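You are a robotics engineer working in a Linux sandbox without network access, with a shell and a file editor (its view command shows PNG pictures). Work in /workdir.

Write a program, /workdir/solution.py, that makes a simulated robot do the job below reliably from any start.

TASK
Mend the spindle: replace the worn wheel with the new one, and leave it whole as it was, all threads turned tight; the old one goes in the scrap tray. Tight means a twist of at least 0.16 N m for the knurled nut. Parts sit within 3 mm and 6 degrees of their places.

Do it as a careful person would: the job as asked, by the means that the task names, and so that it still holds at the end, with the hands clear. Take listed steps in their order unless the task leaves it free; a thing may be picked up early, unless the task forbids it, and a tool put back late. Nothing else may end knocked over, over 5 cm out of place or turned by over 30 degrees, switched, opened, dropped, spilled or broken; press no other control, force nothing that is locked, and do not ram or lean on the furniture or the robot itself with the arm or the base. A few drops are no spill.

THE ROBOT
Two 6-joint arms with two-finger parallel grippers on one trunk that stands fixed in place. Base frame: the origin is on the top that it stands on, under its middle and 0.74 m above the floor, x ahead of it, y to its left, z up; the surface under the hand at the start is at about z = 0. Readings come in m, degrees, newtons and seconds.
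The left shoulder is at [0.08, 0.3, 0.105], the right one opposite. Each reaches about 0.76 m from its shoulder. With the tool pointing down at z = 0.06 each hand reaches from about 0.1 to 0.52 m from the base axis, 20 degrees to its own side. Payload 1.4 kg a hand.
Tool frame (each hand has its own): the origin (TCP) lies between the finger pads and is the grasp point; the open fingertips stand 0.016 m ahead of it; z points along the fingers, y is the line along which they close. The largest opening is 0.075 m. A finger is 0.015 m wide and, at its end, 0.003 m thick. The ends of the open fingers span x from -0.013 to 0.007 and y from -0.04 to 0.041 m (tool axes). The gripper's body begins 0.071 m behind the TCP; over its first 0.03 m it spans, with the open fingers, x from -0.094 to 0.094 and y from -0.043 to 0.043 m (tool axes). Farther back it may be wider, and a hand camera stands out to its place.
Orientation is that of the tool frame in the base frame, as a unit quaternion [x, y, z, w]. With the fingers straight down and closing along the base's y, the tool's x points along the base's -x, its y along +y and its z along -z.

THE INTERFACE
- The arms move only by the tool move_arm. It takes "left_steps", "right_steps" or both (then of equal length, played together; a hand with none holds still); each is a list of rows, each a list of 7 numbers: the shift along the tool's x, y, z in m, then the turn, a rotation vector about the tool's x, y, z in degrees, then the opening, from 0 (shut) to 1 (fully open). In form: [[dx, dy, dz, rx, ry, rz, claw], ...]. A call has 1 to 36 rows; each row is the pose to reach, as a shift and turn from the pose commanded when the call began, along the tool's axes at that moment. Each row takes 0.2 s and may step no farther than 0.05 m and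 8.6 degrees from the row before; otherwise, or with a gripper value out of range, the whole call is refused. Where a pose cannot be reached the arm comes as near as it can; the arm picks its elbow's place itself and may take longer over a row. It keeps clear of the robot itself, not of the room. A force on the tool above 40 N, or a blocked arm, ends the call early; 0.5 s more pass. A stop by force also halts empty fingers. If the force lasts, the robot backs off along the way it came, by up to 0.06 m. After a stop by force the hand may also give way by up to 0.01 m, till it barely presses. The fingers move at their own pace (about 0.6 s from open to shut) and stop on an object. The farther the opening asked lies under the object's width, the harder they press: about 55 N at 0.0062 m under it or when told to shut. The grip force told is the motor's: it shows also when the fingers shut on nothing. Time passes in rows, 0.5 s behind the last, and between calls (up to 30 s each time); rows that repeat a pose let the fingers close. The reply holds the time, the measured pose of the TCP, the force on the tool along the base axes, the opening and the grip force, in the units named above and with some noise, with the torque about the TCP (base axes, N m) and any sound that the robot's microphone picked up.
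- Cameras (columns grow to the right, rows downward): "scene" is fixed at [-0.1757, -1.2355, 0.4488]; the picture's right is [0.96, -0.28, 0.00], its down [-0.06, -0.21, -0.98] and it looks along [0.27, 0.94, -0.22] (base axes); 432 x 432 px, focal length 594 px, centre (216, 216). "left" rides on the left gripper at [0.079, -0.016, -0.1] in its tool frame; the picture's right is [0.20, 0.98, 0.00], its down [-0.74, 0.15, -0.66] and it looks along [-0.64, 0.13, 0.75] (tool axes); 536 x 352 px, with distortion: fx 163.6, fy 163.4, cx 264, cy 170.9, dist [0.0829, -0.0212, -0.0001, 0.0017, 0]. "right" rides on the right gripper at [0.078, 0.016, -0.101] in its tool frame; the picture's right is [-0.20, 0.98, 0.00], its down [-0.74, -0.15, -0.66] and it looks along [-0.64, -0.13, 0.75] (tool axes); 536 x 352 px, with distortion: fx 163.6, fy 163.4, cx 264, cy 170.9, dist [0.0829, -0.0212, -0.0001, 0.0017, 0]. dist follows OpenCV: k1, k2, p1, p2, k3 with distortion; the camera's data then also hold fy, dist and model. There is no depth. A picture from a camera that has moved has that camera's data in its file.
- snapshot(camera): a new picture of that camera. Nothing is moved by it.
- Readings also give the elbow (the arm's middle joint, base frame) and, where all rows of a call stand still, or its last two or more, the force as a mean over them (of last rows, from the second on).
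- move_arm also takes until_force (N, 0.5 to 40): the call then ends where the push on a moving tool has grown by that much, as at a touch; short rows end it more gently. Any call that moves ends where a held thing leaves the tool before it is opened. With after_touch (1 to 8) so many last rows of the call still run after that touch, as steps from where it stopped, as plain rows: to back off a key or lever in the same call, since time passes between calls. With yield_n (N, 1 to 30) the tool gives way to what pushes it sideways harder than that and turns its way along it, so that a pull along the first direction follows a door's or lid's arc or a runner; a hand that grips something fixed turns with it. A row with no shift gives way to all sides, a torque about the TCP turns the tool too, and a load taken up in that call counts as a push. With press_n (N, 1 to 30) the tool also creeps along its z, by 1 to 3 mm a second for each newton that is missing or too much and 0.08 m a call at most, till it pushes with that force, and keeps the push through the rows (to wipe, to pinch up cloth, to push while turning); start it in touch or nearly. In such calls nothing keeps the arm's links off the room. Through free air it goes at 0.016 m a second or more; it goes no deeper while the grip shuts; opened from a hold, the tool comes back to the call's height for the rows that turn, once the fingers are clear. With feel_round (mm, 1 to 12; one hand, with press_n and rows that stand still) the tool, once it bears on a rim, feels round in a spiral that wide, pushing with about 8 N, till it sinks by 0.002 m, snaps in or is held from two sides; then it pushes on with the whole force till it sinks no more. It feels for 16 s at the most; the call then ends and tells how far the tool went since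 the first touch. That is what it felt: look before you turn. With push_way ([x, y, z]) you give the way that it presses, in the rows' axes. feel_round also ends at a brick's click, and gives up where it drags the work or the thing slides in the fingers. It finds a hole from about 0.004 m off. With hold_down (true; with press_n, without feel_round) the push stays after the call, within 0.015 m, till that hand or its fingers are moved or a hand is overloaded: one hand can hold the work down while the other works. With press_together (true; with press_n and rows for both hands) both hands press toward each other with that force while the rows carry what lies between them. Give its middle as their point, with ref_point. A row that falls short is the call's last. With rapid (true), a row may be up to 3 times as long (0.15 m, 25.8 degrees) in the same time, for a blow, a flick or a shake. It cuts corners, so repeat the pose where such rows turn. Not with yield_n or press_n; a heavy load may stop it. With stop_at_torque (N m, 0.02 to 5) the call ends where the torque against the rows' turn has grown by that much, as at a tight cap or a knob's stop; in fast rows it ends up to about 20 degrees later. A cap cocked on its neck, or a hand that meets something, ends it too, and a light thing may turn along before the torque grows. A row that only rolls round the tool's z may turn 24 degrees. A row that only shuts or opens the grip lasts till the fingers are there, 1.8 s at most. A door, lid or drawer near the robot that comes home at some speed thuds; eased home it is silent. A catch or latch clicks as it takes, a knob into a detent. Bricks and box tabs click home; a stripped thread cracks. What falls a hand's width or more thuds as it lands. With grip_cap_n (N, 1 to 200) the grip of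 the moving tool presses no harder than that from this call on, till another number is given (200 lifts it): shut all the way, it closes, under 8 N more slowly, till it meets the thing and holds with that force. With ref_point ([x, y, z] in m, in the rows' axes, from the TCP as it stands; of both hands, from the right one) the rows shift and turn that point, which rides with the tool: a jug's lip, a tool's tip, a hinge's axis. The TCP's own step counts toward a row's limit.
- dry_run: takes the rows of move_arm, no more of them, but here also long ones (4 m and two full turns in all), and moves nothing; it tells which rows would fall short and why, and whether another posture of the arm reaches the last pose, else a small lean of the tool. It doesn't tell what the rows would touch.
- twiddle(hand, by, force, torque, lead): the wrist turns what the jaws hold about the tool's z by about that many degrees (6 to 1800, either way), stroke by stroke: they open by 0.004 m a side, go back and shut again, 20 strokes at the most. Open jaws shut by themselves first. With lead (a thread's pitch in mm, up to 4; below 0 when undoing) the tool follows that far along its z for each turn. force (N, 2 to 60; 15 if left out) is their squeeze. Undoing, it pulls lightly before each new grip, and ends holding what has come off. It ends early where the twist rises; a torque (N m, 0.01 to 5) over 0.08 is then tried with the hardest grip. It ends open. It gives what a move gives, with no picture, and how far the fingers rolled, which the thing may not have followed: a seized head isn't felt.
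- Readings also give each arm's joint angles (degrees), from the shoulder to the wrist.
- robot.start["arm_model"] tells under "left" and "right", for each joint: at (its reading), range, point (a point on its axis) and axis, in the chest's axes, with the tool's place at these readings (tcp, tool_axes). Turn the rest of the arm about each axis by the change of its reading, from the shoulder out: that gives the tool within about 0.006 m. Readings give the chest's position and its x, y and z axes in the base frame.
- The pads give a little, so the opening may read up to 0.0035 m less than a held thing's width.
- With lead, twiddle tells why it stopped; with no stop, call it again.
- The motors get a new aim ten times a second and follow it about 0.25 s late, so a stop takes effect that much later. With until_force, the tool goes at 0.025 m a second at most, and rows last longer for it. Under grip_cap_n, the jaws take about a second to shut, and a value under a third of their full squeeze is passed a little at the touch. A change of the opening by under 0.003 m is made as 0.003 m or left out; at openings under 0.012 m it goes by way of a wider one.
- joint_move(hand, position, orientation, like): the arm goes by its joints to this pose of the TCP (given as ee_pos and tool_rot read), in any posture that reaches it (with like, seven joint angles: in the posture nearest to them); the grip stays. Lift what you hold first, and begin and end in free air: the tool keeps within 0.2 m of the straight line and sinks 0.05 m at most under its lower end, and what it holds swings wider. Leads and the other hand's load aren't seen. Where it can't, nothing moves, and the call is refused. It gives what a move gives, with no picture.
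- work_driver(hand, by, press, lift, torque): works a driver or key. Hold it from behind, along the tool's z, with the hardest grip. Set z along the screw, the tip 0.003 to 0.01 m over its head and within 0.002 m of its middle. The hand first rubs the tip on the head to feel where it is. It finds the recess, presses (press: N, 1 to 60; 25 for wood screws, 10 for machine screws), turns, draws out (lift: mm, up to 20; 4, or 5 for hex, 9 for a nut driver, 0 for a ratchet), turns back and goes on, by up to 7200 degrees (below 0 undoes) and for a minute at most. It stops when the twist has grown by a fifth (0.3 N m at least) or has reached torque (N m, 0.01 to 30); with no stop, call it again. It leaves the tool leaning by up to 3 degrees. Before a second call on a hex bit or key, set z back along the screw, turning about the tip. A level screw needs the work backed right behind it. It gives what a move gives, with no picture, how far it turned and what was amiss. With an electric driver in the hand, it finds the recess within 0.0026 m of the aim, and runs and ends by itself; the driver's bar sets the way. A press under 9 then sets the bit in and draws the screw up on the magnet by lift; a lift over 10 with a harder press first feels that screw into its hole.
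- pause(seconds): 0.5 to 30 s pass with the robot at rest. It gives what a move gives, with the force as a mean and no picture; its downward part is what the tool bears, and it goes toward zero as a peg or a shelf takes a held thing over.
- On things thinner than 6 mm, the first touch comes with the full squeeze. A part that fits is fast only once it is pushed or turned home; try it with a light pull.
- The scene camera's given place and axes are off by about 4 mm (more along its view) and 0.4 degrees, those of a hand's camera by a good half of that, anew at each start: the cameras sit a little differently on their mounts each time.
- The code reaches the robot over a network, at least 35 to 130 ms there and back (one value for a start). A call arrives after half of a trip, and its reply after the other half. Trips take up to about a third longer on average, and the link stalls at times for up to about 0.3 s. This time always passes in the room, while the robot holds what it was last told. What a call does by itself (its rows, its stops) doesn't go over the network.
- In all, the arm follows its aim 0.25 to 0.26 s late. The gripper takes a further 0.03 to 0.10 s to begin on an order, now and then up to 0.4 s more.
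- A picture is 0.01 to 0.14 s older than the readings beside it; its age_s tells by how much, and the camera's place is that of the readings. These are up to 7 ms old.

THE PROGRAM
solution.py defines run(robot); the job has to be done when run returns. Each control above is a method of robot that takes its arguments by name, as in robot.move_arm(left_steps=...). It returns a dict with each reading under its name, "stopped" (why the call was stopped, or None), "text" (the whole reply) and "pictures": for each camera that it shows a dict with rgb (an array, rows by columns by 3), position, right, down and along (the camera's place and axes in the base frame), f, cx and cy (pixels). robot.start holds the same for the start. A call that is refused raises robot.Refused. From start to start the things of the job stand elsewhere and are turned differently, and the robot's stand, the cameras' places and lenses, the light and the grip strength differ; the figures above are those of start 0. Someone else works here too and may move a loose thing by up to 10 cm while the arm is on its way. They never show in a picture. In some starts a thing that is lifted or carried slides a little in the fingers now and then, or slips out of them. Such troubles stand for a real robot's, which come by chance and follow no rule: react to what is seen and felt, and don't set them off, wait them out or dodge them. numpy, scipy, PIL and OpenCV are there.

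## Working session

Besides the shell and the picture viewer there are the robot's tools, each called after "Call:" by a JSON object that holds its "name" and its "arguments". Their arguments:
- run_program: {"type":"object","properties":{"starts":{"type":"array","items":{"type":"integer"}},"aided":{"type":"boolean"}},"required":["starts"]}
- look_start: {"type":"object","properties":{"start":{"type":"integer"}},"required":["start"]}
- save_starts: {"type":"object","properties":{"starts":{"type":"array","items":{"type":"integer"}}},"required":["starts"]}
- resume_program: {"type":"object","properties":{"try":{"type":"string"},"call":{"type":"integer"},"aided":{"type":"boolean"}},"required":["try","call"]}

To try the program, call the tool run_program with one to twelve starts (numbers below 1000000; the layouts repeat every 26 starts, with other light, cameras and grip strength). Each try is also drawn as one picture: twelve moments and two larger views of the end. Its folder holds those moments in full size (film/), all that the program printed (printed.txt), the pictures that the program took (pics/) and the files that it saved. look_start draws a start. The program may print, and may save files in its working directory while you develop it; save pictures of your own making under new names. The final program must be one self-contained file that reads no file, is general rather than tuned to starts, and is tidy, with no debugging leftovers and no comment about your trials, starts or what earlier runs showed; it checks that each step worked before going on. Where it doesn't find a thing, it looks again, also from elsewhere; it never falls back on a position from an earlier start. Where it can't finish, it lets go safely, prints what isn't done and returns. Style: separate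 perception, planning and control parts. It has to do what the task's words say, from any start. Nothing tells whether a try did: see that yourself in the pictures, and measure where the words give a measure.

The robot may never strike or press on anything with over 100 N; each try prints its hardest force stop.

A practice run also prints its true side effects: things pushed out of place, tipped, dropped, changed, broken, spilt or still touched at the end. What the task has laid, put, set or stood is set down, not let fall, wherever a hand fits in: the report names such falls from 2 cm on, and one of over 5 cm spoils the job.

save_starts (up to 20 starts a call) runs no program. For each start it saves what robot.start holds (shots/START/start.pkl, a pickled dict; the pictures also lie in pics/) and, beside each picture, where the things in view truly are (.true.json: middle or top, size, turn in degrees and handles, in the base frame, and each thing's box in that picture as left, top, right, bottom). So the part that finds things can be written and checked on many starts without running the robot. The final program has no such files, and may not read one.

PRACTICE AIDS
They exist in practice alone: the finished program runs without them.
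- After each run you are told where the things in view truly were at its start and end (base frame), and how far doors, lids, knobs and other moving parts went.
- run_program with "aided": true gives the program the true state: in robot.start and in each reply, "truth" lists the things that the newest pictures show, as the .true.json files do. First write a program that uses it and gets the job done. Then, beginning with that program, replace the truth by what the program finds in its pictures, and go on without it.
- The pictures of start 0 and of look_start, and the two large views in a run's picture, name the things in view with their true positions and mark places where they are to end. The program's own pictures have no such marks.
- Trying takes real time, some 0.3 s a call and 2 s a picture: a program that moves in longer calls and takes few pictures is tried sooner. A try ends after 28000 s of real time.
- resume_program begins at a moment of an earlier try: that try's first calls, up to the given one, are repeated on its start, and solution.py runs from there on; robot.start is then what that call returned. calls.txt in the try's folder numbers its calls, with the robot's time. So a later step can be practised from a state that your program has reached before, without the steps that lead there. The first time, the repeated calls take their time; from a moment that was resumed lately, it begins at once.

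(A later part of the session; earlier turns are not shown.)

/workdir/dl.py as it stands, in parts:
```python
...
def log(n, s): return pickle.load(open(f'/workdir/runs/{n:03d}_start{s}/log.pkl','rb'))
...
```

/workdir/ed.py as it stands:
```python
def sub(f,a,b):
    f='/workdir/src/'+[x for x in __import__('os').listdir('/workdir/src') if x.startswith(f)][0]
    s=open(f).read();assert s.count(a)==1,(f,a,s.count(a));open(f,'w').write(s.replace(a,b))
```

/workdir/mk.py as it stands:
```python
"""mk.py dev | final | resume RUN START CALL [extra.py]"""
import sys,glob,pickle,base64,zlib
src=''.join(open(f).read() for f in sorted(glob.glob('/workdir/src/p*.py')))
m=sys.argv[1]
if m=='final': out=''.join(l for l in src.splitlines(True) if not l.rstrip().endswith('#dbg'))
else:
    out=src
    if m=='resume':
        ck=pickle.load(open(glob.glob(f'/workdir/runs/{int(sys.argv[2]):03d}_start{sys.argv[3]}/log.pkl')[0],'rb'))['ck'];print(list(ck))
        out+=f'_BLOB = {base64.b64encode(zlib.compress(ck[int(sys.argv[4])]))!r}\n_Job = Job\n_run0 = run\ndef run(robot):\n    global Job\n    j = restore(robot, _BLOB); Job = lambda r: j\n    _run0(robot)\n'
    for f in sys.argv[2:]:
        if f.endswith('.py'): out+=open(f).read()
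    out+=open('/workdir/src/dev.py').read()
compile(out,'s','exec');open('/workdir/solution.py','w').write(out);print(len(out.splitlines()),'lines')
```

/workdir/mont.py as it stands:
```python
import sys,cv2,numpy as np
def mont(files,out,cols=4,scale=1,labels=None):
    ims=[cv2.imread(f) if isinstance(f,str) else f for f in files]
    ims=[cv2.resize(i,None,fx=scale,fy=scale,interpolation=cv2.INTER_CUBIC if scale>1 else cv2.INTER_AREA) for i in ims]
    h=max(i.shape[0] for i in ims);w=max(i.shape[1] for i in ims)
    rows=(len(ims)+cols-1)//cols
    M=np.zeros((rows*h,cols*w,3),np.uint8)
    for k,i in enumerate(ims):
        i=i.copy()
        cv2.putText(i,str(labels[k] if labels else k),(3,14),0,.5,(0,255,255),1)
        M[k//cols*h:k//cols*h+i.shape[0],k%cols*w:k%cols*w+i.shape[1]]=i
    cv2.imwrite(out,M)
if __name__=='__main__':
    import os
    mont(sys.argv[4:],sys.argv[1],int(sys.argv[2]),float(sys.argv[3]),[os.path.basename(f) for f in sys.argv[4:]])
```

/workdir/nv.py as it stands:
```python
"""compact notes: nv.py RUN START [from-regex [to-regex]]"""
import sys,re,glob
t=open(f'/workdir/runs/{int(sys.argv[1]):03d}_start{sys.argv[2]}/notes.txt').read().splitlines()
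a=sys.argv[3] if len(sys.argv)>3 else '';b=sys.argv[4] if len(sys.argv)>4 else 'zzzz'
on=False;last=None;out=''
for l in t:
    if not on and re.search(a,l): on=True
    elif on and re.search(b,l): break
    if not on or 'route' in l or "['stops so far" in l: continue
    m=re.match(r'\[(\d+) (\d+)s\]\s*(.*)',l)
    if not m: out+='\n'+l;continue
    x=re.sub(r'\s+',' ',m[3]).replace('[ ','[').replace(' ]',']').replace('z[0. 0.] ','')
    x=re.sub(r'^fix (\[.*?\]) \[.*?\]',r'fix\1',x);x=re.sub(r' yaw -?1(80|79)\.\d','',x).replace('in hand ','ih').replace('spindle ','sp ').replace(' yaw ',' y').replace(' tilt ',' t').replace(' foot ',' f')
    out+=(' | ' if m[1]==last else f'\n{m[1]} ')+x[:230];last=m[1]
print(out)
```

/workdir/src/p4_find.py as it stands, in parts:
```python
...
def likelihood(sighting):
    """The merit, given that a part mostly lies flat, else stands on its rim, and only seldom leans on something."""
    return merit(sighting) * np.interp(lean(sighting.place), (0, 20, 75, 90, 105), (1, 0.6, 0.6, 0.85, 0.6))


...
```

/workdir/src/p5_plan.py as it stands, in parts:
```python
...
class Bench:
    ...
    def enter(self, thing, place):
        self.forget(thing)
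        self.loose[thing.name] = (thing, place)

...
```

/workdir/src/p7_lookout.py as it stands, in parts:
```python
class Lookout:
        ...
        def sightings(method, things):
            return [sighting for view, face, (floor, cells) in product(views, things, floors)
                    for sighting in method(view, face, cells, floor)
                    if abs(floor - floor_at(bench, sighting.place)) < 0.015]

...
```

```bash
cd /workdir && cat ed.py && python3 - <<'EOF'
from ed import sub
sub('p4','''def around(point, radius):''','''def likeliest(sightings, thing):
    """The best of the sightings. From above both faces look alike, so the other face has to fit far better."""
    return max(sightings, key=lambda sighting: likelihood(sighting) * (3 if sighting.thing is thing else 1))


def around(point, radius):''')
sub('p7','bench.enter(*max(found, key=likelihood)[:2])','bench.enter(*likeliest(found, thing)[:2])')
sub('p7','best = max(sightings, key=likelihood)','best = likeliest(sightings, thing)')
EOF
cat simall.sh; (time bash simall.sh 1 0.3) 2>&1 | grep -E "FAIL|<|Error|real"
```

```text
def sub(f,a,b):
    f='/workdir/src/'+[x for x in __import__('os').listdir('/workdir/src') if x.startswith(f)][0]
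    s=open(f).read();assert s.count(a)==1,(f,a,s.count(a));open(f,'w').write(s.replace(a,b))
export OMP_NUM_THREADS=1; timeout 560 python3 sim.py $1 $2 $(seq 0 14) > o1 2>&1 & timeout 560 python3 sim.py $1 $2 $(seq 15 25) > o2 2>&1; wait; cat o1 o2 | cut -c1-330
22 ok guR20 n120 nuR17 flR6 mv(fl 0.32,-0.46) woR17 mv(tr 0.22,0.07) neR31 <ew wheel did not go on the spindle.> neR20 flR19 nuR32 n120 guR94 top0.15 c316 17s
real	3m47.840s
```

```bash
cd /workdir && python3 mk.py dev
```

```text
2072 lines
```

Call:
{"name": "run_program", "arguments": {"starts": [18,42,47,68,55,56,57,58,59,60,61,62], "aided": true}}

```text
start 18: the program ran to its end; ended at 711 s after 393 calls; force stops 0; side effects: none; picture: runs/023_start18/film.png
truly, at the start (base frame, m): new wheel middle [0.142, -0.17, 0.016], turned -8.0 degrees; wheel flange middle [0.2, 0.03, 0.113], turned -90.0 degrees; wheel guard middle [0.2, 0.03, 0.117], turned -90.0 degrees; worn wheel middle [0.2, 0.03, 0.09], turned -90.0 degrees; scrap top [0.268, 0.26, 0.004], turned -80.0 degrees; scrap tray middle [0.268, 0.26, 0.015], turned -80.0 degrees; leaflet middle [0.395, -0.096, 0.133], turned -89.0 degrees; guide pillar middle [0.099, -0.495, 0.053], turned -90.0 degrees; die spring middle [0.245, -0.565, 0.015], turned -90.0 degrees; die bush middle [0.18, -0.55, 0.011], turned -90.0 degrees; white tool block middle [0.075, -0.57, 0.013], turned -90.0 degrees; lid knob middle [0.15, 0.62, 0.01], turned -90.0 degrees
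truly, at the end (base frame, m): new wheel middle [0.2, 0.03, 0.09], turned 40.0 degrees; wheel flange middle [0.2, 0.03, 0.113], turned -89.0 degrees; wheel guard middle [0.2, 0.03, 0.117], turned -90.0 degrees; worn wheel middle [0.268, 0.262, 0.02], turned -30.0 degrees; scrap top [0.268, 0.26, 0.004], turned -80.0 degrees; guide pillar middle [0.099, -0.495, 0.053], turned -90.0 degrees; punch middle [0.099, -0.54, 0.034], turned -90.0 degrees; guide pillar middle [0.051, -0.495, 0.053], turned -90.0 degrees; die bush middle [0.18, -0.55, 0.011], turned -90.0 degrees; die spring middle [0.245, -0.565, 0.015], turned -90.0 degrees; punch middle [0.051, -0.54, 0.034], turned -90.0 degrees; scrap tray middle [0.268, 0.26, 0.015], turned -80.0 degrees; white tool block middle [0.075, -0.57, 0.013], turned -90.0 degrees; lid knob middle [0.15, 0.62, 0.01], turned -90.0 degrees; tumbler lid middle [0.22, 0.765, 0.011], turned -90.0 degrees; leaflet middle [0.395, -0.096, 0.133], turned -89.0 degrees
The new wheel is on, the nut is tight, the guard is back and the worn wheel lies in the scrap tray.

start 42: the program ran to its end; ended at 777 s after 410 calls; force stops 0; side effects: none; picture: runs/023_start42/film.png
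truly, at the start (base frame, m): new wheel middle [0.151, -0.248, 0.016], turned 80.0 degrees; wheel flange middle [0.15, -0.02, 0.113], turned -90.0 degrees; wheel guard middle [0.15, -0.02, 0.117], turned -90.0 degrees; worn wheel middle [0.15, -0.02, 0.09], turned -90.0 degrees; scrap top [0.267, 0.262, 0.004], turned -51.0 degrees; scrap tray middle [0.267, 0.262, 0.015], turned -51.0 degrees; die spring middle [0.195, -0.615, 0.015], turned -90.0 degrees; die bush middle [0.13, -0.6, 0.011], turned -90.0 degrees; guide pillar middle [0.049, -0.545, 0.053], turned -90.0 degrees; guide pillar middle [0.001, -0.545, 0.053], turned -90.0 degrees; white tool block middle [0.025, -0.62, 0.013], turned -90.0 degrees; leaflet middle [0.36, -0.112, 0.133], turned -96.0 degrees; lid knob middle [0.1, 0.57, 0.01], turned -90.0 degrees
truly, at the end (base frame, m): new wheel middle [0.15, -0.02, 0.09], turned 130.0 degrees; wheel flange middle [0.15, -0.02, 0.113], turned -137.0 degrees; wheel guard middle [0.15, -0.02, 0.117], turned -90.0 degrees; worn wheel middle [0.27, 0.265, 0.02], turned -28.0 degrees; scrap top [0.267, 0.262, 0.004], turned -51.0 degrees; guide pillar middle [0.049, -0.545, 0.053], turned -90.0 degrees; lid knob middle [0.1, 0.57, 0.01], turned -90.0 degrees; die bush middle [0.13, -0.6, 0.011], turned -90.0 degrees; die spring middle [0.195, -0.615, 0.015], turned -90.0 degrees; guide pillar middle [0.001, -0.545, 0.053], turned -90.0 degrees; punch middle [0.049, -0.59, 0.034], turned -90.0 degrees; scrap tray middle [0.267, 0.262, 0.015], turned -51.0 degrees; punch middle [0.001, -0.59, 0.034], turned -90.0 degrees; white tool block middle [0.025, -0.62, 0.013], turned -90.0 degrees; bowl nut middle [-0.015, 0.57, 0.014], turned -90.0 degrees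; thick washer middle [-0.015, 0.635, 0.017], turned -90.0 degrees
The new wheel is on, the nut is tight, the guard is back and the worn wheel lies in the scrap tray.

start 47: the program ran to its end; ended at 730 s after 401 calls; force stops 0; side effects: none; picture: runs/023_start47/film.png
truly, at the start (base frame, m): new wheel middle [0.178, -0.221, 0.016], turned 87.0 degrees; wheel flange middle [0.2, -0.07, 0.113], turned -90.0 degrees; wheel guard middle [0.2, -0.07, 0.117], turned -90.0 degrees; worn wheel middle [0.2, -0.07, 0.09], turned -90.0 degrees; scrap top [0.217, 0.181, 0.004], turned -119.0 degrees; leaflet middle [0.46, -0.167, 0.133], turned -74.0 degrees; scrap tray middle [0.217, 0.181, 0.015], turned -119.0 degrees; lid knob middle [0.15, 0.52, 0.01], turned -90.0 degrees; guide pillar middle [0.099, -0.595, 0.053], turned -90.0 degrees; die spring middle [0.245, -0.665, 0.015], turned -90.0 degrees; die bush middle [0.18, -0.65, 0.011], turned -90.0 degrees; guide pillar middle [0.051, -0.595, 0.053], turned -90.0 degrees; tumbler lid middle [0.22, 0.665, 0.011], turned -90.0 degrees; bowl nut middle [0.035, 0.52, 0.014], turned -90.0 degrees
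truly, at the end (base frame, m): new wheel middle [0.2, -0.07, 0.09], turned 160.0 degrees; wheel flange middle [0.2, -0.07, 0.113], turned -90.0 degrees; wheel guard middle [0.2, -0.07, 0.117], turned -90.0 degrees; worn wheel middle [0.218, 0.185, 0.02], turned -76.0 degrees; scrap top [0.217, 0.181, 0.004], turned -119.0 degrees; lid knob middle [0.15, 0.52, 0.01], turned -90.0 degrees; guide pillar middle [0.099, -0.595, 0.053], turned -90.0 degrees; bowl nut middle [0.035, 0.52, 0.014], turned -90.0 degrees; guide pillar middle [0.051, -0.595, 0.053], turned -90.0 degrees; thick washer middle [0.035, 0.585, 0.017], turned -90.0 degrees; punch middle [0.099, -0.64, 0.034], turned -90.0 degrees; tumbler lid middle [0.22, 0.665, 0.011], turned -90.0 degrees; die bush middle [0.18, -0.65, 0.011], turned -90.0 degrees; coil spring middle [0.035, 0.63, 0.027], turned -90.0 degrees; die spring middle [0.245, -0.665, 0.015], turned -90.0 degrees; punch middle [0.051, -0.64, 0.034], turned -90.0 degrees
The new wheel is on, the nut is tight, the guard is back and the worn wheel lies in the scrap tray.

start 68: the program ran to its end; ended at 820 s after 438 calls; force stops 0; side effects: none; picture: runs/023_start68/film.png
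truly, at the start (base frame, m): new wheel middle [0.151, -0.248, 0.016], turned 80.0 degrees; wheel flange middle [0.15, -0.02, 0.113], turned -90.0 degrees; wheel guard middle [0.15, -0.02, 0.117], turned -90.0 degrees; knurled nut middle [0.15, -0.02, 0.127], turned -90.0 degrees; worn wheel middle [0.15, -0.02, 0.09], turned -90.0 degrees; scrap top [0.267, 0.262, 0.004], turned -51.0 degrees; scrap tray middle [0.267, 0.262, 0.015], turned -51.0 degrees; die spring middle [0.195, -0.615, 0.015], turned -90.0 degrees; die bush middle [0.13, -0.6, 0.011], turned -90.0 degrees; guide pillar middle [0.049, -0.545, 0.053], turned -90.0 degrees; punch middle [0.049, -0.59, 0.034], turned -90.0 degrees; guide pillar middle [0.001, -0.545, 0.053], turned -90.0 degrees; white tool block middle [0.025, -0.62, 0.013], turned -90.0 degrees; leaflet middle [0.36, -0.112, 0.133], turned -96.0 degrees
truly, at the end (base frame, m): new wheel middle [0.15, -0.02, 0.09], turned 140.0 degrees; wheel flange middle [0.15, -0.02, 0.113], turned -99.0 degrees; wheel guard middle [0.15, -0.02, 0.117], turned -90.0 degrees; knurled nut middle [0.15, -0.02, 0.127], turned -99.0 degrees; worn wheel middle [0.27, 0.265, 0.02], turned -30.0 degrees; scrap top [0.267, 0.262, 0.004], turned -51.0 degrees; guide pillar middle [0.049, -0.545, 0.053], turned -90.0 degrees; die spring middle [0.195, -0.615, 0.015], turned -90.0 degrees; die bush middle [0.13, -0.6, 0.011], turned -90.0 degrees; guide pillar middle [0.001, -0.545, 0.053], turned -90.0 degrees; punch middle [0.049, -0.59, 0.034], turned -90.0 degrees; scrap tray middle [0.267, 0.262, 0.015], turned -51.0 degrees; punch middle [0.001, -0.59, 0.034], turned -90.0 degrees; white tool block middle [0.025, -0.62, 0.013], turned -90.0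 degrees; leaflet middle [0.36, -0.112, 0.133], turned -96.0 degrees
Trouble: the tray does not lie as it did.
Trouble: the fingers did not get round the new wheel.
Trouble: the fingers did not get round the flange.
The new wheel is on, the nut is tight, the guard is back and the worn wheel lies in the scrap tray.

start 55: the program ran to its end; ended at 703 s after 403 calls; force stops 0; side effects: none; picture: runs/023_start55/film.png
truly, at the start (base frame, m): new wheel middle [0.234, -0.323, 0.016], turned 156.0 degrees; wheel guard middle [0.2, -0.17, 0.117], turned -90.0 degrees; worn wheel middle [0.2, -0.17, 0.09], turned -90.0 degrees; scrap top [0.122, 0.056, 0.004], turned -92.0 degrees; leaflet middle [0.487, -0.186, 0.133], turned -101.0 degrees; tumbler lid middle [0.22, 0.565, 0.011], turned -90.0 degrees; scrap tray middle [0.122, 0.056, 0.015], turned -92.0 degrees; bowl nut middle [0.035, 0.42, 0.014], turned -90.0 degrees; spring board middle [0.035, 0.525, 0.01], turned -90.0 degrees
truly, at the end (base frame, m): new wheel middle [0.2, -0.17, 0.09], turned 176.0 degrees; wheel guard middle [0.2, -0.17, 0.117], turned -90.0 degrees; worn wheel middle [0.123, 0.059, 0.02], turned -61.0 degrees; scrap top [0.122, 0.056, 0.004], turned -92.0 degrees; bowl nut middle [0.035, 0.42, 0.014], turned -90.0 degrees; spring board middle [0.035, 0.525, 0.01], turned -90.0 degrees; guide pillar middle [0.099, -0.695, 0.053], turned -90.0 degrees; guide pillar middle [0.051, -0.695, 0.053], turned -90.0 degrees; die bush middle [0.18, -0.75, 0.011], turned -90.0 degrees; punch middle [0.051, -0.74, 0.034], turned -90.0 degrees; die spring middle [0.245, -0.765, 0.015], turned -90.0 degrees; white tool block middle [0.075, -0.77, 0.013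], turned -90.0 degrees; leaflet middle [0.487, -0.186, 0.133], turned -101.0 degrees; scrap tray middle [0.122, 0.056, 0.015], turned -92.0 degrees
Trouble: the guard does not lie as it did.
The new wheel is on, the nut is tight, the guard is back and the worn wheel lies in the scrap tray.

start 56: the program ran to its end; ended at 661 s after 378 calls; force stops 0; side effects: none; picture: runs/023_start56/film.png
truly, at the start (base frame, m): new wheel middle [0.258, -0.197, 0.016], turned 102.0 degrees; wheel guard middle [0.2, -0.07, 0.117], turned -90.0 degrees; worn wheel middle [0.2, -0.07, 0.09], turned -90.0 degrees; scrap top [0.123, 0.105, 0.004], turned -83.0 degrees; leaflet middle [0.494, -0.047, 0.133], turned -99.0 degrees; scrap tray middle [0.123, 0.105, 0.015], turned -83.0 degrees; die spring middle [0.245, -0.665, 0.015], turned -90.0 degrees; die bush middle [0.18, -0.65, 0.011], turned -90.0 degrees; guide pillar middle [0.051, -0.595, 0.053], turned -90.0 degrees
truly, at the end (base frame, m): new wheel middle [0.2, -0.07, 0.09], turned 83.0 degrees; wheel flange middle [0.312, -0.326, 0.007], turned -158.0 degrees; wheel guard middle [0.282, -0.44, 0.053], turned -180.0 degrees; knurled nut middle [0.409, -0.367, 0.007], turned 4.0 degrees; worn wheel middle [0.122, 0.105, 0.02], turned -60.0 degrees; guide pillar middle [0.099, -0.595, 0.053], turned -90.0 degrees; guide pillar middle [0.051, -0.595, 0.053], turned -90.0 degrees; die bush middle [0.18, -0.65, 0.011], turned -90.0 degrees; punch middle [0.051, -0.64, 0.034], turned -90.0 degrees; die spring middle [0.245, -0.665, 0.015], turned -90.0 degrees; white tool block middle [0.075, -0.67, 0.013], turned -90.0 degrees; scrap tray middle [0.123, 0.105, 0.015], turned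 -83.0 degrees
Trouble: the nut slipped out of the fingers.
Trouble: the nut slipped out of the fingers.
Trouble: the fingers missed the flange.
Trouble: the fingers missed the flange.
Trouble: the fingers missed the flange.
Trouble: the fingers missed the flange.
Trouble: the fingers missed the flange.
Trouble: the fingers missed the flange.
Trouble: the fingers missed the flange.
Trouble: the fingers missed the flange.
Trouble: the fingers missed the flange.
Trouble: the fingers missed the flange.
Trouble: the fingers missed the flange.
Trouble: the fingers missed the flange.
Stopped: the flange could not be brought to the spindle.
Not done: flange to the spindle, nut to the spindle, guard to the spindle.

start 57: the program ran to its end; ended at 735 s after 402 calls; force stops 0; side effects: none; picture: runs/023_start57/film.png
truly, at the start (base frame, m): new wheel middle [0.192, -0.216, 0.016], turned 87.0 degrees; wheel flange middle [0.2, -0.07, 0.113], turned -90.0 degrees; wheel guard middle [0.2, -0.07, 0.117], turned -90.0 degrees; knurled nut middle [0.2, -0.07, 0.127], turned -90.0 degrees; worn wheel middle [0.2, -0.07, 0.09], turned -90.0 degrees; leaflet middle [0.415, -0.074, 0.133], turned -89.0 degrees; scrap tray middle [0.193, 0.19, 0.015], turned -79.0 degrees; guide pillar middle [0.099, -0.595, 0.053], turned -90.0 degrees; die spring middle [0.245, -0.665, 0.015], turned -90.0 degrees; die bush middle [0.18, -0.65, 0.011], turned -90.0 degrees; guide pillar middle [0.051, -0.595, 0.053], turned -90.0 degrees; punch middle [0.099, -0.64, 0.034], turned -90.0 degrees; tumbler lid middle [0.22, 0.665, 0.011], turned -90.0 degrees; punch middle [0.051, -0.64, 0.034], turned -90.0 degrees
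truly, at the end (base frame, m): new wheel middle [0.2, -0.07, 0.09], turned 148.0 degrees; wheel flange middle [0.2, -0.07, 0.113], turned -89.0 degrees; wheel guard middle [0.2, -0.07, 0.117], turned -90.0 degrees; knurled nut middle [0.2, -0.07, 0.127], turned -46.0 degrees; worn wheel middle [0.192, 0.192, 0.02], turned -70.0 degrees; scrap top [0.193, 0.19, 0.004], turned -79.0 degrees; guide pillar middle [0.099, -0.595, 0.053], turned -90.0 degrees; guide pillar middle [0.051, -0.595, 0.053], turned -90.0 degrees; punch middle [0.099, -0.64, 0.034], turned -90.0 degrees; die bush middle [0.18, -0.65, 0.011], turned -90.0 degrees; die spring middle [0.245, -0.665, 0.015], turned -90.0 degrees; punch middle [0.051, -0.64, 0.034], turned -90.0 degrees; scrap tray middle [0.193, 0.19, 0.015], turned -79.0 degrees; white tool block middle [0.075, -0.67, 0.013], turned -90.0 degrees; leaflet middle [0.415, -0.074, 0.133], turned -89.0 degrees
The new wheel is on, the nut is tight, the guard is back and the worn wheel lies in the scrap tray.

start 58: the program ran to its end; ended at 729 s after 415 calls; force stops 0; side effects: none; picture: runs/023_start58/film.png
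truly, at the start (base frame, m): new wheel middle [0.026, -0.131, 0.016], turned -56.0 degrees; wheel flange middle [0.2, 0.03, 0.113], turned -90.0 degrees; wheel guard middle [0.2, 0.03, 0.117], turned -90.0 degrees; worn wheel middle [0.2, 0.03, 0.09], turned -90.0 degrees; scrap top [0.241, 0.243, 0.004], turned -49.0 degrees; scrap tray middle [0.241, 0.243, 0.015], turned -49.0 degrees; leaflet middle [0.487, -0.104, 0.133], turned -98.0 degrees; guide pillar middle [0.099, -0.495, 0.053], turned -90.0 degrees; die spring middle [0.245, -0.565, 0.015], turned -90.0 degrees; die bush middle [0.18, -0.55, 0.011], turned -90.0 degrees; punch middle [0.099, -0.54, 0.034], turned -90.0 degrees; guide pillar middle [0.051, -0.495, 0.053], turned -90.0 degrees; punch middle [0.051, -0.54, 0.034], turned -90.0 degrees; white tool block middle [0.075, -0.57, 0.013], turned -90.0 degrees; lid knob middle [0.15, 0.62, 0.01], turned -90.0 degrees
truly, at the end (base frame, m): new wheel middle [0.2, 0.03, 0.09], turned -20.0 degrees; wheel flange middle [0.2, 0.03, 0.113], turned -90.0 degrees; wheel guard middle [0.2, 0.03, 0.117], turned -90.0 degrees; worn wheel middle [0.241, 0.245, 0.02], turned -31.0 degrees; scrap top [0.241, 0.243, 0.004], turned -49.0 degrees; guide pillar middle [0.099, -0.495, 0.053], turned -90.0 degrees; punch middle [0.099, -0.54, 0.034], turned -90.0 degrees; guide pillar middle [0.051, -0.495, 0.053], turned -90.0 degrees; die bush middle [0.18, -0.55, 0.011], turned -90.0 degrees; die spring middle [0.245, -0.565, 0.015], turned -90.0 degrees; punch middle [0.051, -0.54, 0.034], turned -90.0 degrees; lid knob middle [0.15, 0.62, 0.01], turned -90.0 degrees; white tool block middle [0.075, -0.57, 0.013], turned -90.0 degrees; scrap tray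 middle [0.241, 0.243, 0.015], turned -49.0 degrees; bowl nut middle [0.035, 0.62, 0.014], turned -90.0 degrees; thick washer middle [0.035, 0.685, 0.017], turned -90.0 degrees
The new wheel is on, the nut is tight, the guard is back and the worn wheel lies in the scrap tray.

start 59: the program ran to its end; ended at 694 s after 388 calls; force stops 0; side effects: none; picture: runs/023_start59/film.png
truly, at the start (base frame, m): new wheel middle [0.168, -0.435, 0.016], turned -25.0 degrees; wheel guard middle [0.2, -0.17, 0.117], turned -90.0 degrees; worn wheel middle [0.2, -0.17, 0.09], turned -90.0 degrees; scrap top [0.215, 0.075, 0.004], turned -51.0 degrees; leaflet middle [0.459, -0.083, 0.133], turned -93.0 degrees; scrap tray middle [0.215, 0.075, 0.015], turned -51.0 degrees; tumbler lid middle [0.22, 0.565, 0.011], turned -90.0 degrees
truly, at the end (base frame, m): new wheel middle [0.2, -0.17, 0.09], turned 94.0 degrees; wheel guard middle [0.2, -0.17, 0.117], turned -90.0 degrees; worn wheel middle [0.217, 0.077, 0.02], turned -60.0 degrees; scrap top [0.215, 0.075, 0.004], turned -51.0 degrees; guide pillar middle [0.099, -0.695, 0.053], turned -90.0 degrees; guide pillar middle [0.051, -0.695, 0.053], turned -90.0 degrees; die bush middle [0.18, -0.75, 0.011], turned -90.0 degrees; punch middle [0.051, -0.74, 0.034], turned -90.0 degrees; die spring middle [0.245, -0.765, 0.015], turned -90.0 degrees; white tool block middle [0.075, -0.77, 0.013], turned -90.0 degrees; scrap tray middle [0.215, 0.075, 0.015], turned -51.0 degrees
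The new wheel is on, the nut is tight, the guard is back and the worn wheel lies in the scrap tray.

start 60: the program ran to its end; ended at 1733 s after 810 calls; force stops 0; side effects: none; picture: runs/023_start60/film.png
truly, at the start (base frame, m): new wheel middle [0.246, -0.272, 0.016], turned 173.0 degrees; wheel flange middle [0.2, -0.07, 0.113], turned -90.0 degrees; wheel guard middle [0.2, -0.07, 0.117], turned -90.0 degrees; worn wheel middle [0.2, -0.07, 0.09], turned -90.0 degrees; scrap top [0.186, 0.22, 0.004], turned -100.0 degrees; scrap tray middle [0.186, 0.22, 0.015], turned -100.0 degrees; leaflet middle [0.462, -0.077, 0.133], turned -91.0 degrees; guide pillar middle [0.099, -0.595, 0.053], turned -90.0 degrees; die spring middle [0.245, -0.665, 0.015], turned -90.0 degrees; guide pillar middle [0.051, -0.595, 0.053], turned -90.0 degrees; punch middle [0.099, -0.64, 0.034], turned -90.0 degrees; punch middle [0.051, -0.64, 0.034], turned -90.0 degrees
truly, at the end (base frame, m): new wheel middle [0.2, -0.07, 0.09], turned -115.0 degrees; wheel flange middle [0.2, -0.07, 0.113], turned -91.0 degrees; wheel guard middle [0.331, -0.3, 0.032], turned 175.0 degrees; knurled nut middle [0.2, -0.07, 0.127], turned -47.0 degrees; worn wheel middle [0.188, 0.22, 0.02], turned -20.0 degrees; scrap top [0.186, 0.22, 0.004], turned -100.0 degrees; guide pillar middle [0.099, -0.595, 0.053], turned -90.0 degrees; guide pillar middle [0.051, -0.595, 0.053], turned -90.0 degrees; punch middle [0.099, -0.64, 0.034], turned -90.0 degrees; die bush middle [0.18, -0.65, 0.011], turned -90.0 degrees; scrap tray middle [0.186, 0.22, 0.015], turned -100.0 degrees; die spring middle [0.245, -0.665, 0.015], turned -90.0 degrees; punch middle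 [0.051, -0.64, 0.034], turned -90.0 degrees; white tool block middle [0.075, -0.67, 0.013], turned -90.0 degrees
Trouble: the guard slipped out of the fingers.
Trouble: the flange slipped out of the fingers.
Trouble: the guard does not lie as it did.
Trouble: the guard does not lie as it did.
Trouble: the guard slipped out of the fingers.
Trouble: the guard was not found.
Trouble: the guard was not found.
Trouble: the guard was not found.
Trouble: the guard was not found.
Trouble: the guard was not found.
Trouble: the guard was not found.
Trouble: the guard was not found.
Trouble: the guard was not found.
Trouble: the guard was not found.
Stopped: the guard could not be brought to the spindle.
Not done: guard to the spindle.

start 61: the program ran to its end; ended at 718 s after 401 calls; force stops 0; side effects: none; picture: runs/023_start61/film.png
truly, at the start (base frame, m): wheel flange middle [0.2, -0.17, 0.113], turned -90.0 degrees; wheel guard middle [0.2, -0.17, 0.117], turned -90.0 degrees; worn wheel middle [0.2, -0.17, 0.09], turned -90.0 degrees; scrap top [0.283, 0.134, 0.004], turned -96.0 degrees; leaflet middle [0.449, -0.185, 0.133], turned -93.0 degrees; scrap tray middle [0.283, 0.134, 0.015], turned -96.0 degrees; tumbler lid middle [0.22, 0.565, 0.011], turned -90.0 degrees
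truly, at the end (base frame, m): new wheel middle [0.2, -0.17, 0.09], turned 93.0 degrees; wheel flange middle [0.2, -0.17, 0.113], turned -92.0 degrees; wheel guard middle [0.2, -0.17, 0.117], turned -90.0 degrees; worn wheel middle [0.286, 0.137, 0.02], turned -70.0 degrees; scrap top [0.283, 0.134, 0.004], turned -96.0 degrees; guide pillar middle [0.099, -0.695, 0.053], turned -90.0 degrees; guide pillar middle [0.051, -0.695, 0.053], turned -90.0 degrees; leaflet middle [0.449, -0.185, 0.133], turned -93.0 degrees; die bush middle [0.18, -0.75, 0.011], turned -90.0 degrees; scrap tray middle [0.283, 0.134, 0.015], turned -96.0 degrees; punch middle [0.051, -0.74, 0.034], turned -90.0 degrees; die spring middle [0.245, -0.765, 0.015], turned -90.0 degrees; white tool block middle [0.075, -0.77, 0.013], turned -90.0 degrees
The new wheel is on, the nut is tight, the guard is back and the worn wheel lies in the scrap tray.

start 62: the program ran to its end; ended at 1837 s after 619 calls; force stops 0; side effects: none; picture: runs/023_start62/film.png
truly, at the start (base frame, m): new wheel middle [0.27, -0.081, 0.016], turned -167.0 degrees; wheel flange middle [0.2, 0.08, 0.113], turned -90.0 degrees; wheel guard middle [0.2, 0.08, 0.117], turned -90.0 degrees; knurled nut middle [0.2, 0.08, 0.127], turned -90.0 degrees; worn wheel middle [0.2, 0.08, 0.09], turned -90.0 degrees; scrap top [0.24, 0.309, 0.004], turned -72.0 degrees; scrap tray middle [0.24, 0.309, 0.015], turned -72.0 degrees; leaflet middle [0.459, 0.146, 0.133], turned -94.0 degrees; die spring middle [0.245, -0.515, 0.015], turned -90.0 degrees; guide pillar middle [0.099, -0.445, 0.053], turned -90.0 degrees; guide pillar middle [0.051, -0.445, 0.053], turned -90.0 degrees; white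 tool block middle [0.075, -0.52, 0.013], turned -90.0 degrees; lid knob middle [0.15, 0.67, 0.01], turned -90.0 degrees
truly, at the end (base frame, m): new wheel middle [0.27, -0.081, 0.016], turned -167.0 degrees; wheel guard middle [0.176, 0.075, 0.102], turned -78.0 degrees; guide pillar middle [0.099, -0.445, 0.053], turned -90.0 degrees; punch middle [0.099, -0.49, 0.034], turned -90.0 degrees; guide pillar middle [0.051, -0.445, 0.053], turned -90.0 degrees; die bush middle [0.18, -0.5, 0.011], turned -90.0 degrees; die spring middle [0.245, -0.515, 0.015], turned -90.0 degrees; punch middle [0.051, -0.49, 0.034], turned -90.0 degrees; scrap tray middle [0.24, 0.309, 0.015], turned -72.0 degrees; white tool block middle [0.075, -0.52, 0.013], turned -90.0 degrees; lid knob middle [0.15, 0.67, 0.01], turned -90.0 degrees; leaflet middle [0.459, 0.146, 0.133], turned -94.0 degrees; spring board middle [0.035, 0.775, 0.01], turned -90.0 degrees; tumbler lid middle [0.22, 0.815, 0.011], turned -90.0 degrees
Trouble: the guard slipped out of the fingers.
Trouble: the guard was not found.
Trouble: the guard was not found.
Trouble: the guard was not found.
Trouble: the guard was not found.
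Trouble: the guard was not found.
Trouble: the guard was not found.
Trouble: the guard was not found.
Trouble: the guard was not found.
Trouble: the guard was not found.
Trouble: the guard was not found.
Trouble: the guard was not found.
Stopped: the guard could not be brought to the table.
Not done: guard to the table, nut to the table, flange to the table, worn wheel to the tray, new wheel to the spindle, flange to the spindle, nut to the spindle, guard to the spindle.
```

View /workdir/runs/023_start62/film.png

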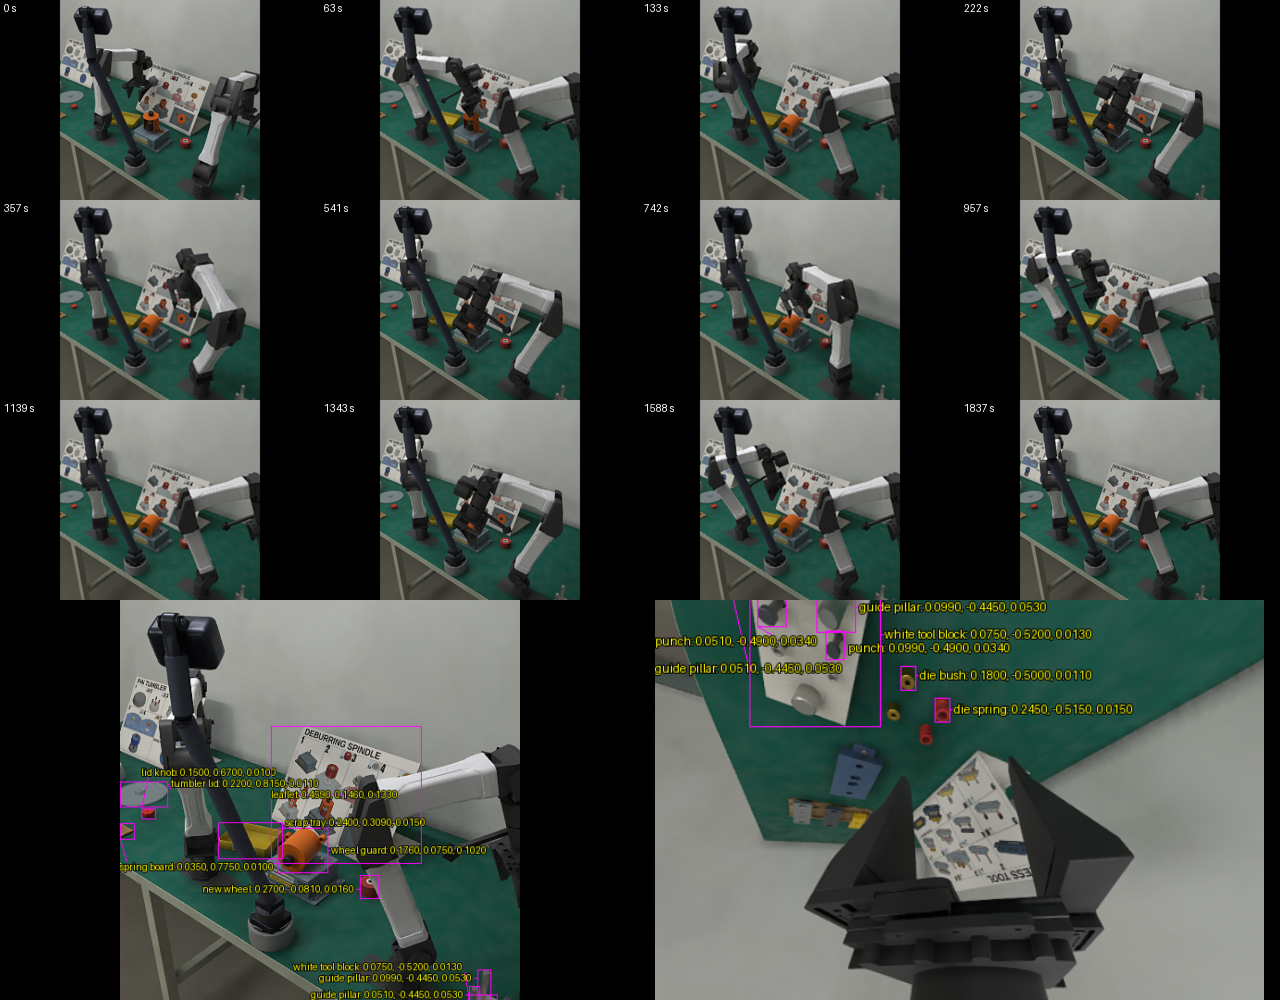

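```bash
cd /workdir && cat sl.py | head -40; python3 sl.py 23; python3 nv.py 23 56 "STEP flange spindle" | head -30; python3 nv.py 23 62 | head -30
```

```text
from dl import *
import re
TN={"guard": "wheel guard", "nut": "knurled nut", "flange": "wheel flange"}
for f in sorted(sum([glob.glob(f'runs/{int(n):03d}_*/notes.txt') for n in sys.argv[1:]],[])):
    t=open(f).read()
    for m in re.finditer(r'\[(\d+) \d+s\] TROUBLE the (.*) slipped',t):
        L=pickle.load(open(f.replace('notes.txt','log.pkl'),'rb'))['log'];k=int(m[1]);e=L[k];side='left' if 'left_steps' in e['kw'] else 'right'
        prev=next(x for x in L[k-1::-1] if side+'_ee_pos' in x['r']);tk=[x for x in re.finditer(r'\[(\d+) (\d+)s\] STEP (.*)',t) if int(x[1])<k][-1]
        g=next(x for x in L[k-1::-1] if 'grip_cap_n' in x['kw'])
        aft=next((y for x in L[k:] for y in x['r'].get('truth',[]) if x['name']=='snapshot' and y['name']==TN.get(m[2],m[2])),None)
        print(f[5:16],k,tk[3],'| grip',g['r'][side+'_ee_pos'],g['r']['clock'],'| from',prev['r'][side+'_ee_pos'],prev['r']['clock'],'| stop',e['r'][side+'_ee_pos'],e['r']['clock'],str(e['r']['stopped'])[:18],'| then',aft and (aft['centre'],aft['tilt']))
023_start56 137 nut table | grip [0.2003, -0.0814, 0.1441] 286.2 | from [0.2058, -0.0866, 0.1501] 291.1 | stop [0.2054, -0.0875, 0.1647] 292.5 stopped in row 3 ( | then ([0.2, -0.07, 0.136], 0)
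023_start56 149 nut table | grip [0.2017, -0.0812, 0.1459] 305.6 | from [0.2134, -0.0671, 0.1543] 310.9 | stop [0.2103, -0.0708, 0.1637] 312.1 None | then ([0.2, -0.07, 0.136], 0)
023_start60 33 guard table | grip [0.1978, -0.0666, 0.1696] 60.7 | from [0.1978, -0.0666, 0.1696] 60.7 | stop [0.198, -0.0675, 0.2143] 62.4 stopped in row 6 ( | then ([0.2, -0.07, 0.117], 0)
023_start60 168 flange table | grip [0.1967, -0.0676, 0.1308] 331.2 | from [0.1967, -0.0676, 0.1308] 331.2 | stop [0.1967, -0.0687, 0.172] 333.4 stopped in row 7 ( | then ([0.2, -0.07, 0.113], 0)
023_start60 404 guard spindle | grip [0.3815, -0.5243, 0.1067] 747.0 | from [0.3809, -0.5219, 0.1436] 748.8 | stop [0.3319, -0.3272, 0.2463] 752.8 stopped in row 9 ( | then ([0.331, -0.3, 0.032], 76)
023_start62 33 guard table | grip [0.2017, 0.0843, 0.1676] 65.9 | from [0.2017, 0.0843, 0.1676] 65.9 | stop [0.2013, 0.0851, 0.2519] 69.0 stopped in row 12  | then ([0.176, 0.075, 0.102], 89)

257 STEP flange spindle
259 look at flange [316.5 -340.4 -0.2] y-10.1 [(0.83, 92), (0.6, 35)] T[0.31, -0.331] f0.0 y-160 t0
261 look at flange [317.2 -339. -0.9] y-10.1 [(0.94, 102), (0.56, 27)] T[0.31, -0.331] f0.0 y-160 t0
265 grip width 0.0
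266 TROUBLE the fingers missed the flange
267 STEP flange spindle
269 look at flange [316.2 -340.6 -0.2] y-10.1 [(0.83, 92), (0.59, 33)] T[0.31, -0.332] f0.0 y-158 t0
271 look at flange [316.3 -339.9 -0.7] y-10.1 [(0.94, 103), (0.58, 29)] T[0.31, -0.332] f0.0 y-158 t0
275 grip width 0.0
276 TROUBLE the fingers missed the flange
277 STEP flange spindle
279 look at flange [316.6 -339.6 -0.3] y-10.1 [(0.87, 99), (0.59, 34)] T[0.31, -0.332] f0.0 y-158 t0
281 look at flange [317. -339.9 -0.9] y-10.1 [(0.94, 104), (0.59, 31)] T[0.31, -0.332] f0.0 y-158 t0
285 grip width 0.0
286 TROUBLE the fingers missed the flange
287 STEP flange spindle
289 look at flange [317. -340. -0.4] y-10.1 [(0.84, 95), (0.59, 34)] T[0.311, -0.332] f0.0 y-159 t0
291 look at flange [317.2 -340.3 -0.7] y-10.1 [(0.93, 102), (0.58, 29)] T[0.311, -0.332] f0.0 y-159 t0
295 grip width 0.0
296 TROUBLE the fingers missed the flange
297 STEP flange spindle
299 look at flange [317.2 -335.6 -0.6] y-10.1 [(0.82, 94), (0.6, 35)] T[0.311, -0.326] f0.0 y-160 t0
301 look at flange [317.8 -334. -1.1] y-10.1 [(0.94, 100), (0.52, 24)] T[0.311, -0.326] f0.0 y-160 t0
305 grip width 0.0
306 TROUBLE the fingers missed the flange
307 STEP flange spindle
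309 look at flange [317.6 -335.5 -0.4] y-10.1 [(0.82, 91), (0.59, 33)] T[0.311, -0.326] f0.0 y-161 t0
311 look at flange [317.9 -335.4 -0.7] y-10.1 [(0.93, 103), (0.58, 29)] T[0.311, -0.326] f0.0 y-161 t0
315 grip width 0.0

13 survey left [0.0792 -0.0183 -0.1004] 3 [210.2 79.4 -0.4] y0.3
23 survey right [0.077 0.0154 -0.0982] 2 [215.7 75.2 -2.2] y-0.3 | arm [0.0639 0.2985 0.1055] [-0.3 0.8 -0.6 -0.6 1.9 -3.8] | arm [0.0593 -0.2989 0.1073] [0.3 1.1 -1.6 -0.5 -3.8 2.1] | sp [213. 77.3 0.] y-0.0 T[0.2, 0.08] f0.064 y-90 t0 leaflets ['[368.6 154.1 0.] y-3.5', '[373.4 -746.5 0.] y0.8', '[402.2 976.7 0.] y2.8'] T[0.459, 0.146] f0.0 y-94 t0
24 find tray [('[247.5 311.8 0.2] y108.1', 0.97, 94, ''), ('[250.9 309.5 0.3] y108.4', 0.82, 120, '')] T[0.24, 0.309] f0.0 y-72 t0 | find new wheel [('[280.3 -85.3 0.2] y0.0', 1.0, 80, ''), ('[285.2 -79.6 0.3] y-0.0', 1.0, 72, '')] T[0.27, -0.081] f0.0 y-167 t0 | STEP guard table
27 sp 0.8 250 | fix[1.1 1.4 -0.8]
29 sp 0.74 277 | fix[0.5 0.3 -0.4]
33 EXTRA ['stopped in row 12 (left hand): the held thing left the tool; the commanded pose is now the measured one'] | STOP left stopped in row 12 (left hand): the held thing left the tool; the commanded pose is now the measured one 0.0022 0.4 | TROUBLE the guard slipped out of the fingers
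34 STEP guard table
35 sp 0.68 37 | sp 0.67 37
36 sp 0.69 38 | sp 0.68 38
38 find guard [] T[0.176, 0.075] f0.051 y-78 t89
40 find guard [] T[0.176, 0.075] f0.051 y-78 t89
42 find guard [] T[0.176, 0.075] f0.051 y-78 t89
45 find guard [] T[0.176, 0.075] f0.051 y-78 t89
47 find guard [] T[0.176, 0.075] f0.051 y-78 t89
49 find guard [] T[0.176, 0.075] f0.051 y-78 t89
52 find guard [] T[0.176, 0.075] f0.051 y-78 t89
54 find guard [] T[0.176, 0.075] f0.051 y-78 t89
56 find guard [] T[0.176, 0.075] f0.051 y-78 t89
58 find guard [] T[0.176, 0.075] f0.051 y-78 t89
60 find guard [] T[0.176, 0.075] f0.051 y-78 t89
62 find guard [] T[0.176, 0.075] f0.051 y-78 t89
64 find guard [] T[0.176, 0.075] f0.051 y-78 t89
66 find guard [] T[0.176, 0.075] f0.051 y-78 t89
68 find guard [] T[0.176, 0.075] f0.051 y-78 t89
71 find guard [] T[0.176, 0.075] f0.051 y-78 t89
73 find guard [] T[0.176, 0.075] f0.051 y-78 t89
75 find guard [] T[0.176, 0.075] f0.051 y-78 t89
77 find guard [] T[0.176, 0.075] f0.051 y-78 t89
79 find guard [] T[0.176, 0.075] f0.051 y-78 t89
```

```bash
cd /workdir && cat > f6.py <<'EOF'
from dl import *
n,s,a,b=map(int,sys.argv[1:5])
L=log(n,s)['log']
for e in L[a:b+1]:
    r=e['r'];side='left' if 'left_steps' in e['kw'] else 'right'
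    if e['name']=='move_arm': print(e['n'],side,len(e['kw'][side+'_steps']),np.round(e['kw'][side+'_steps'][-1],4),{k:v for k,v in e['kw'].items() if 'steps' not in k},r[side+'_ee_pos'],r[side+'_width'],r[side+'_wrist_force'],r[side+'_joint angles'],r['stopped'])
    else: print(e['n'],e['name'],e['kw'])
EOF
python3 f6.py 23 56 257 267; cat f1.py; python3 f1.py 23 56 "wheel flange" 259 261 271 301; python3 nv.py 23 56 | sed -n 1,3p;  python3 nv.py 23 56 "STEP flange table" "STEP worn"
```

```text
257 snapshot {'camera': 'right'}
258 right 14 [ 0.1689 -0.2143  0.0555 17.613  -0.1994 67.5492  0.48  ] {} [0.3031, -0.3342, 0.0612] 0.0359 [0.7, 0.6, 1.1] [-8.1, -7.7, 0.0, 125.6, 47.9, 90.3, 1.6] None
259 snapshot {'camera': 'right'}
260 right 5 [ 0.01   -0.0016  0.0384 -0.0053 -0.0026  0.0014  0.48  ] {'until_force': 20} [0.304, -0.3365, 0.0274] 0.0359 [-0.5, -0.7, 5.9] [-8.6, -4.9, 0.0, 131.3, 39.5, 90.2, 1.2] None
261 snapshot {'camera': 'right'}
262 right 6 [-0.001   0.0037  0.0033  0.0445  0.0213 -0.0117  0.48  ] {} [0.3041, -0.3361, 0.0274] 0.0357 [-0.8, -2.1, 6.3] [-8.4, -4.9, 0.0, 131.3, 39.4, 90.4, 1.4] None
263 right 6 [-0.0005  0.0001  0.0001  0.0007  0.0003 -0.0002  0.48  ] {} [0.3041, -0.3362, 0.0275] 0.0357 [-4.6, -1.4, 8.3] [-8.2, -4.8, 0.0, 131.1, 39.6, 90.9, 1.6] None
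264 right 6 [ 0.   -0.    0.    0.    0.   -0.    0.48] {} [0.3042, -0.3364, 0.0275] 0.0357 [-2.1, -0.8, 7.3] [-8.2, -4.8, 0.0, 131.1, 39.6, 90.8, 1.4] None
265 right 1 [0. 0. 0. 0. 0. 0. 0.] {'grip_cap_n': 200} [0.3071, -0.3337, 0.0274] 0.0 [-1.0, -0.6, 5.1] [-8.2, -4.6, 0.0, 131.1, 38.9, 89.7, 1.4] None
266 right 1 [0.   0.   0.   0.   0.   0.   0.48] {} [0.3086, -0.3304, 0.0211] 0.0359 [0.2, -0.1, 0.8] [-7.9, -3.7, 0.0, 131.7, 37.5, 89.3, 2.4] None
267 right 8 [-0.0139 -0.0033 -0.0546  0.3181 -0.6108  0.2082  0.48  ] {} [0.3053, -0.3348, 0.0724] 0.0359 [0.3, -0.4, -1.0] [-8.3, -7.9, 0.0, 123.2, 50.4, 90.1, 1.8] None
from dl import *
n,s=int(sys.argv[1]),int(sys.argv[2]);name=sys.argv[3];ks=list(map(int,sys.argv[4:]))
R=Run(n,s);ims=[]
for k in ks:
    v=R.view(k);t=R.truth(k).get(name)
    if t is None: print(k,'not in view');continue
    uv=v.pixels(np.array(t['centre']));im=crop(big(R.p(k),5),uv,5,200).copy();cv2.putText(im,str(k),(5,20),0,.7,(0,255,255),2);ims.append(im)
while len(ims)%4: ims.append(ims[0]*0)
cv2.imwrite('v/a.png',np.vstack([np.hstack(ims[i:i+4]) for i in range(0,len(ims),4)]))

13 survey left [0.078 -0.0164 -0.1028] 3 [203.9 -73.2 -4.3] y-0.5
23 survey right [0.079 0.016 -0.1002] 3 [218.2 -74.3 -1.1] y-0.5 | arm [0.0673 0.2997 0.1092] [-0. 0.6 -0.9 0.3 -0.5 -0.1] | arm [0.053 -0.2993 0.106] [0. 0.9 -1.7 -1.9 -1.5 -0.1] | sp [211.1 -73.7 0.] y-0.5 T[0.2, -0.07] f0.064 y-90 t0 leaflets ['[405.4 -42.5 0.] y-9.4', '[375.1 -875.9 0.] y-1.1', '[402.4 825.7 0.] y2.7'] T[0.494, -0.047] f0.0 y-99 t0

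177 STEP flange table
179 sp 0.89 281 | fix[1. -0.8 -0.3]
181 sp 0.92 279 | fix[0.3 -0.8 -0.3]
187 ih[(0.56, 49)] | took right 0.025 [0.9 0.3 20.8] z[-16.7 -0.] T[0.197, -0.074] f0.147 y-90 t1
189 ih[(0.82, 66)] | park [320. -330. 0.] z[-0. 0.] y-10.0 0
194 down -0.005 [315.7 -338.3 1.2] z[0.3 1.2] y-10.2 [0.2, -0.2, 2.2]
198 look at flange [316.9 -340. -0.3] y-10.1 [(0.9, 106), (0.6, 34)] T[0.31, -0.331] f0.0 y-160 t0
```

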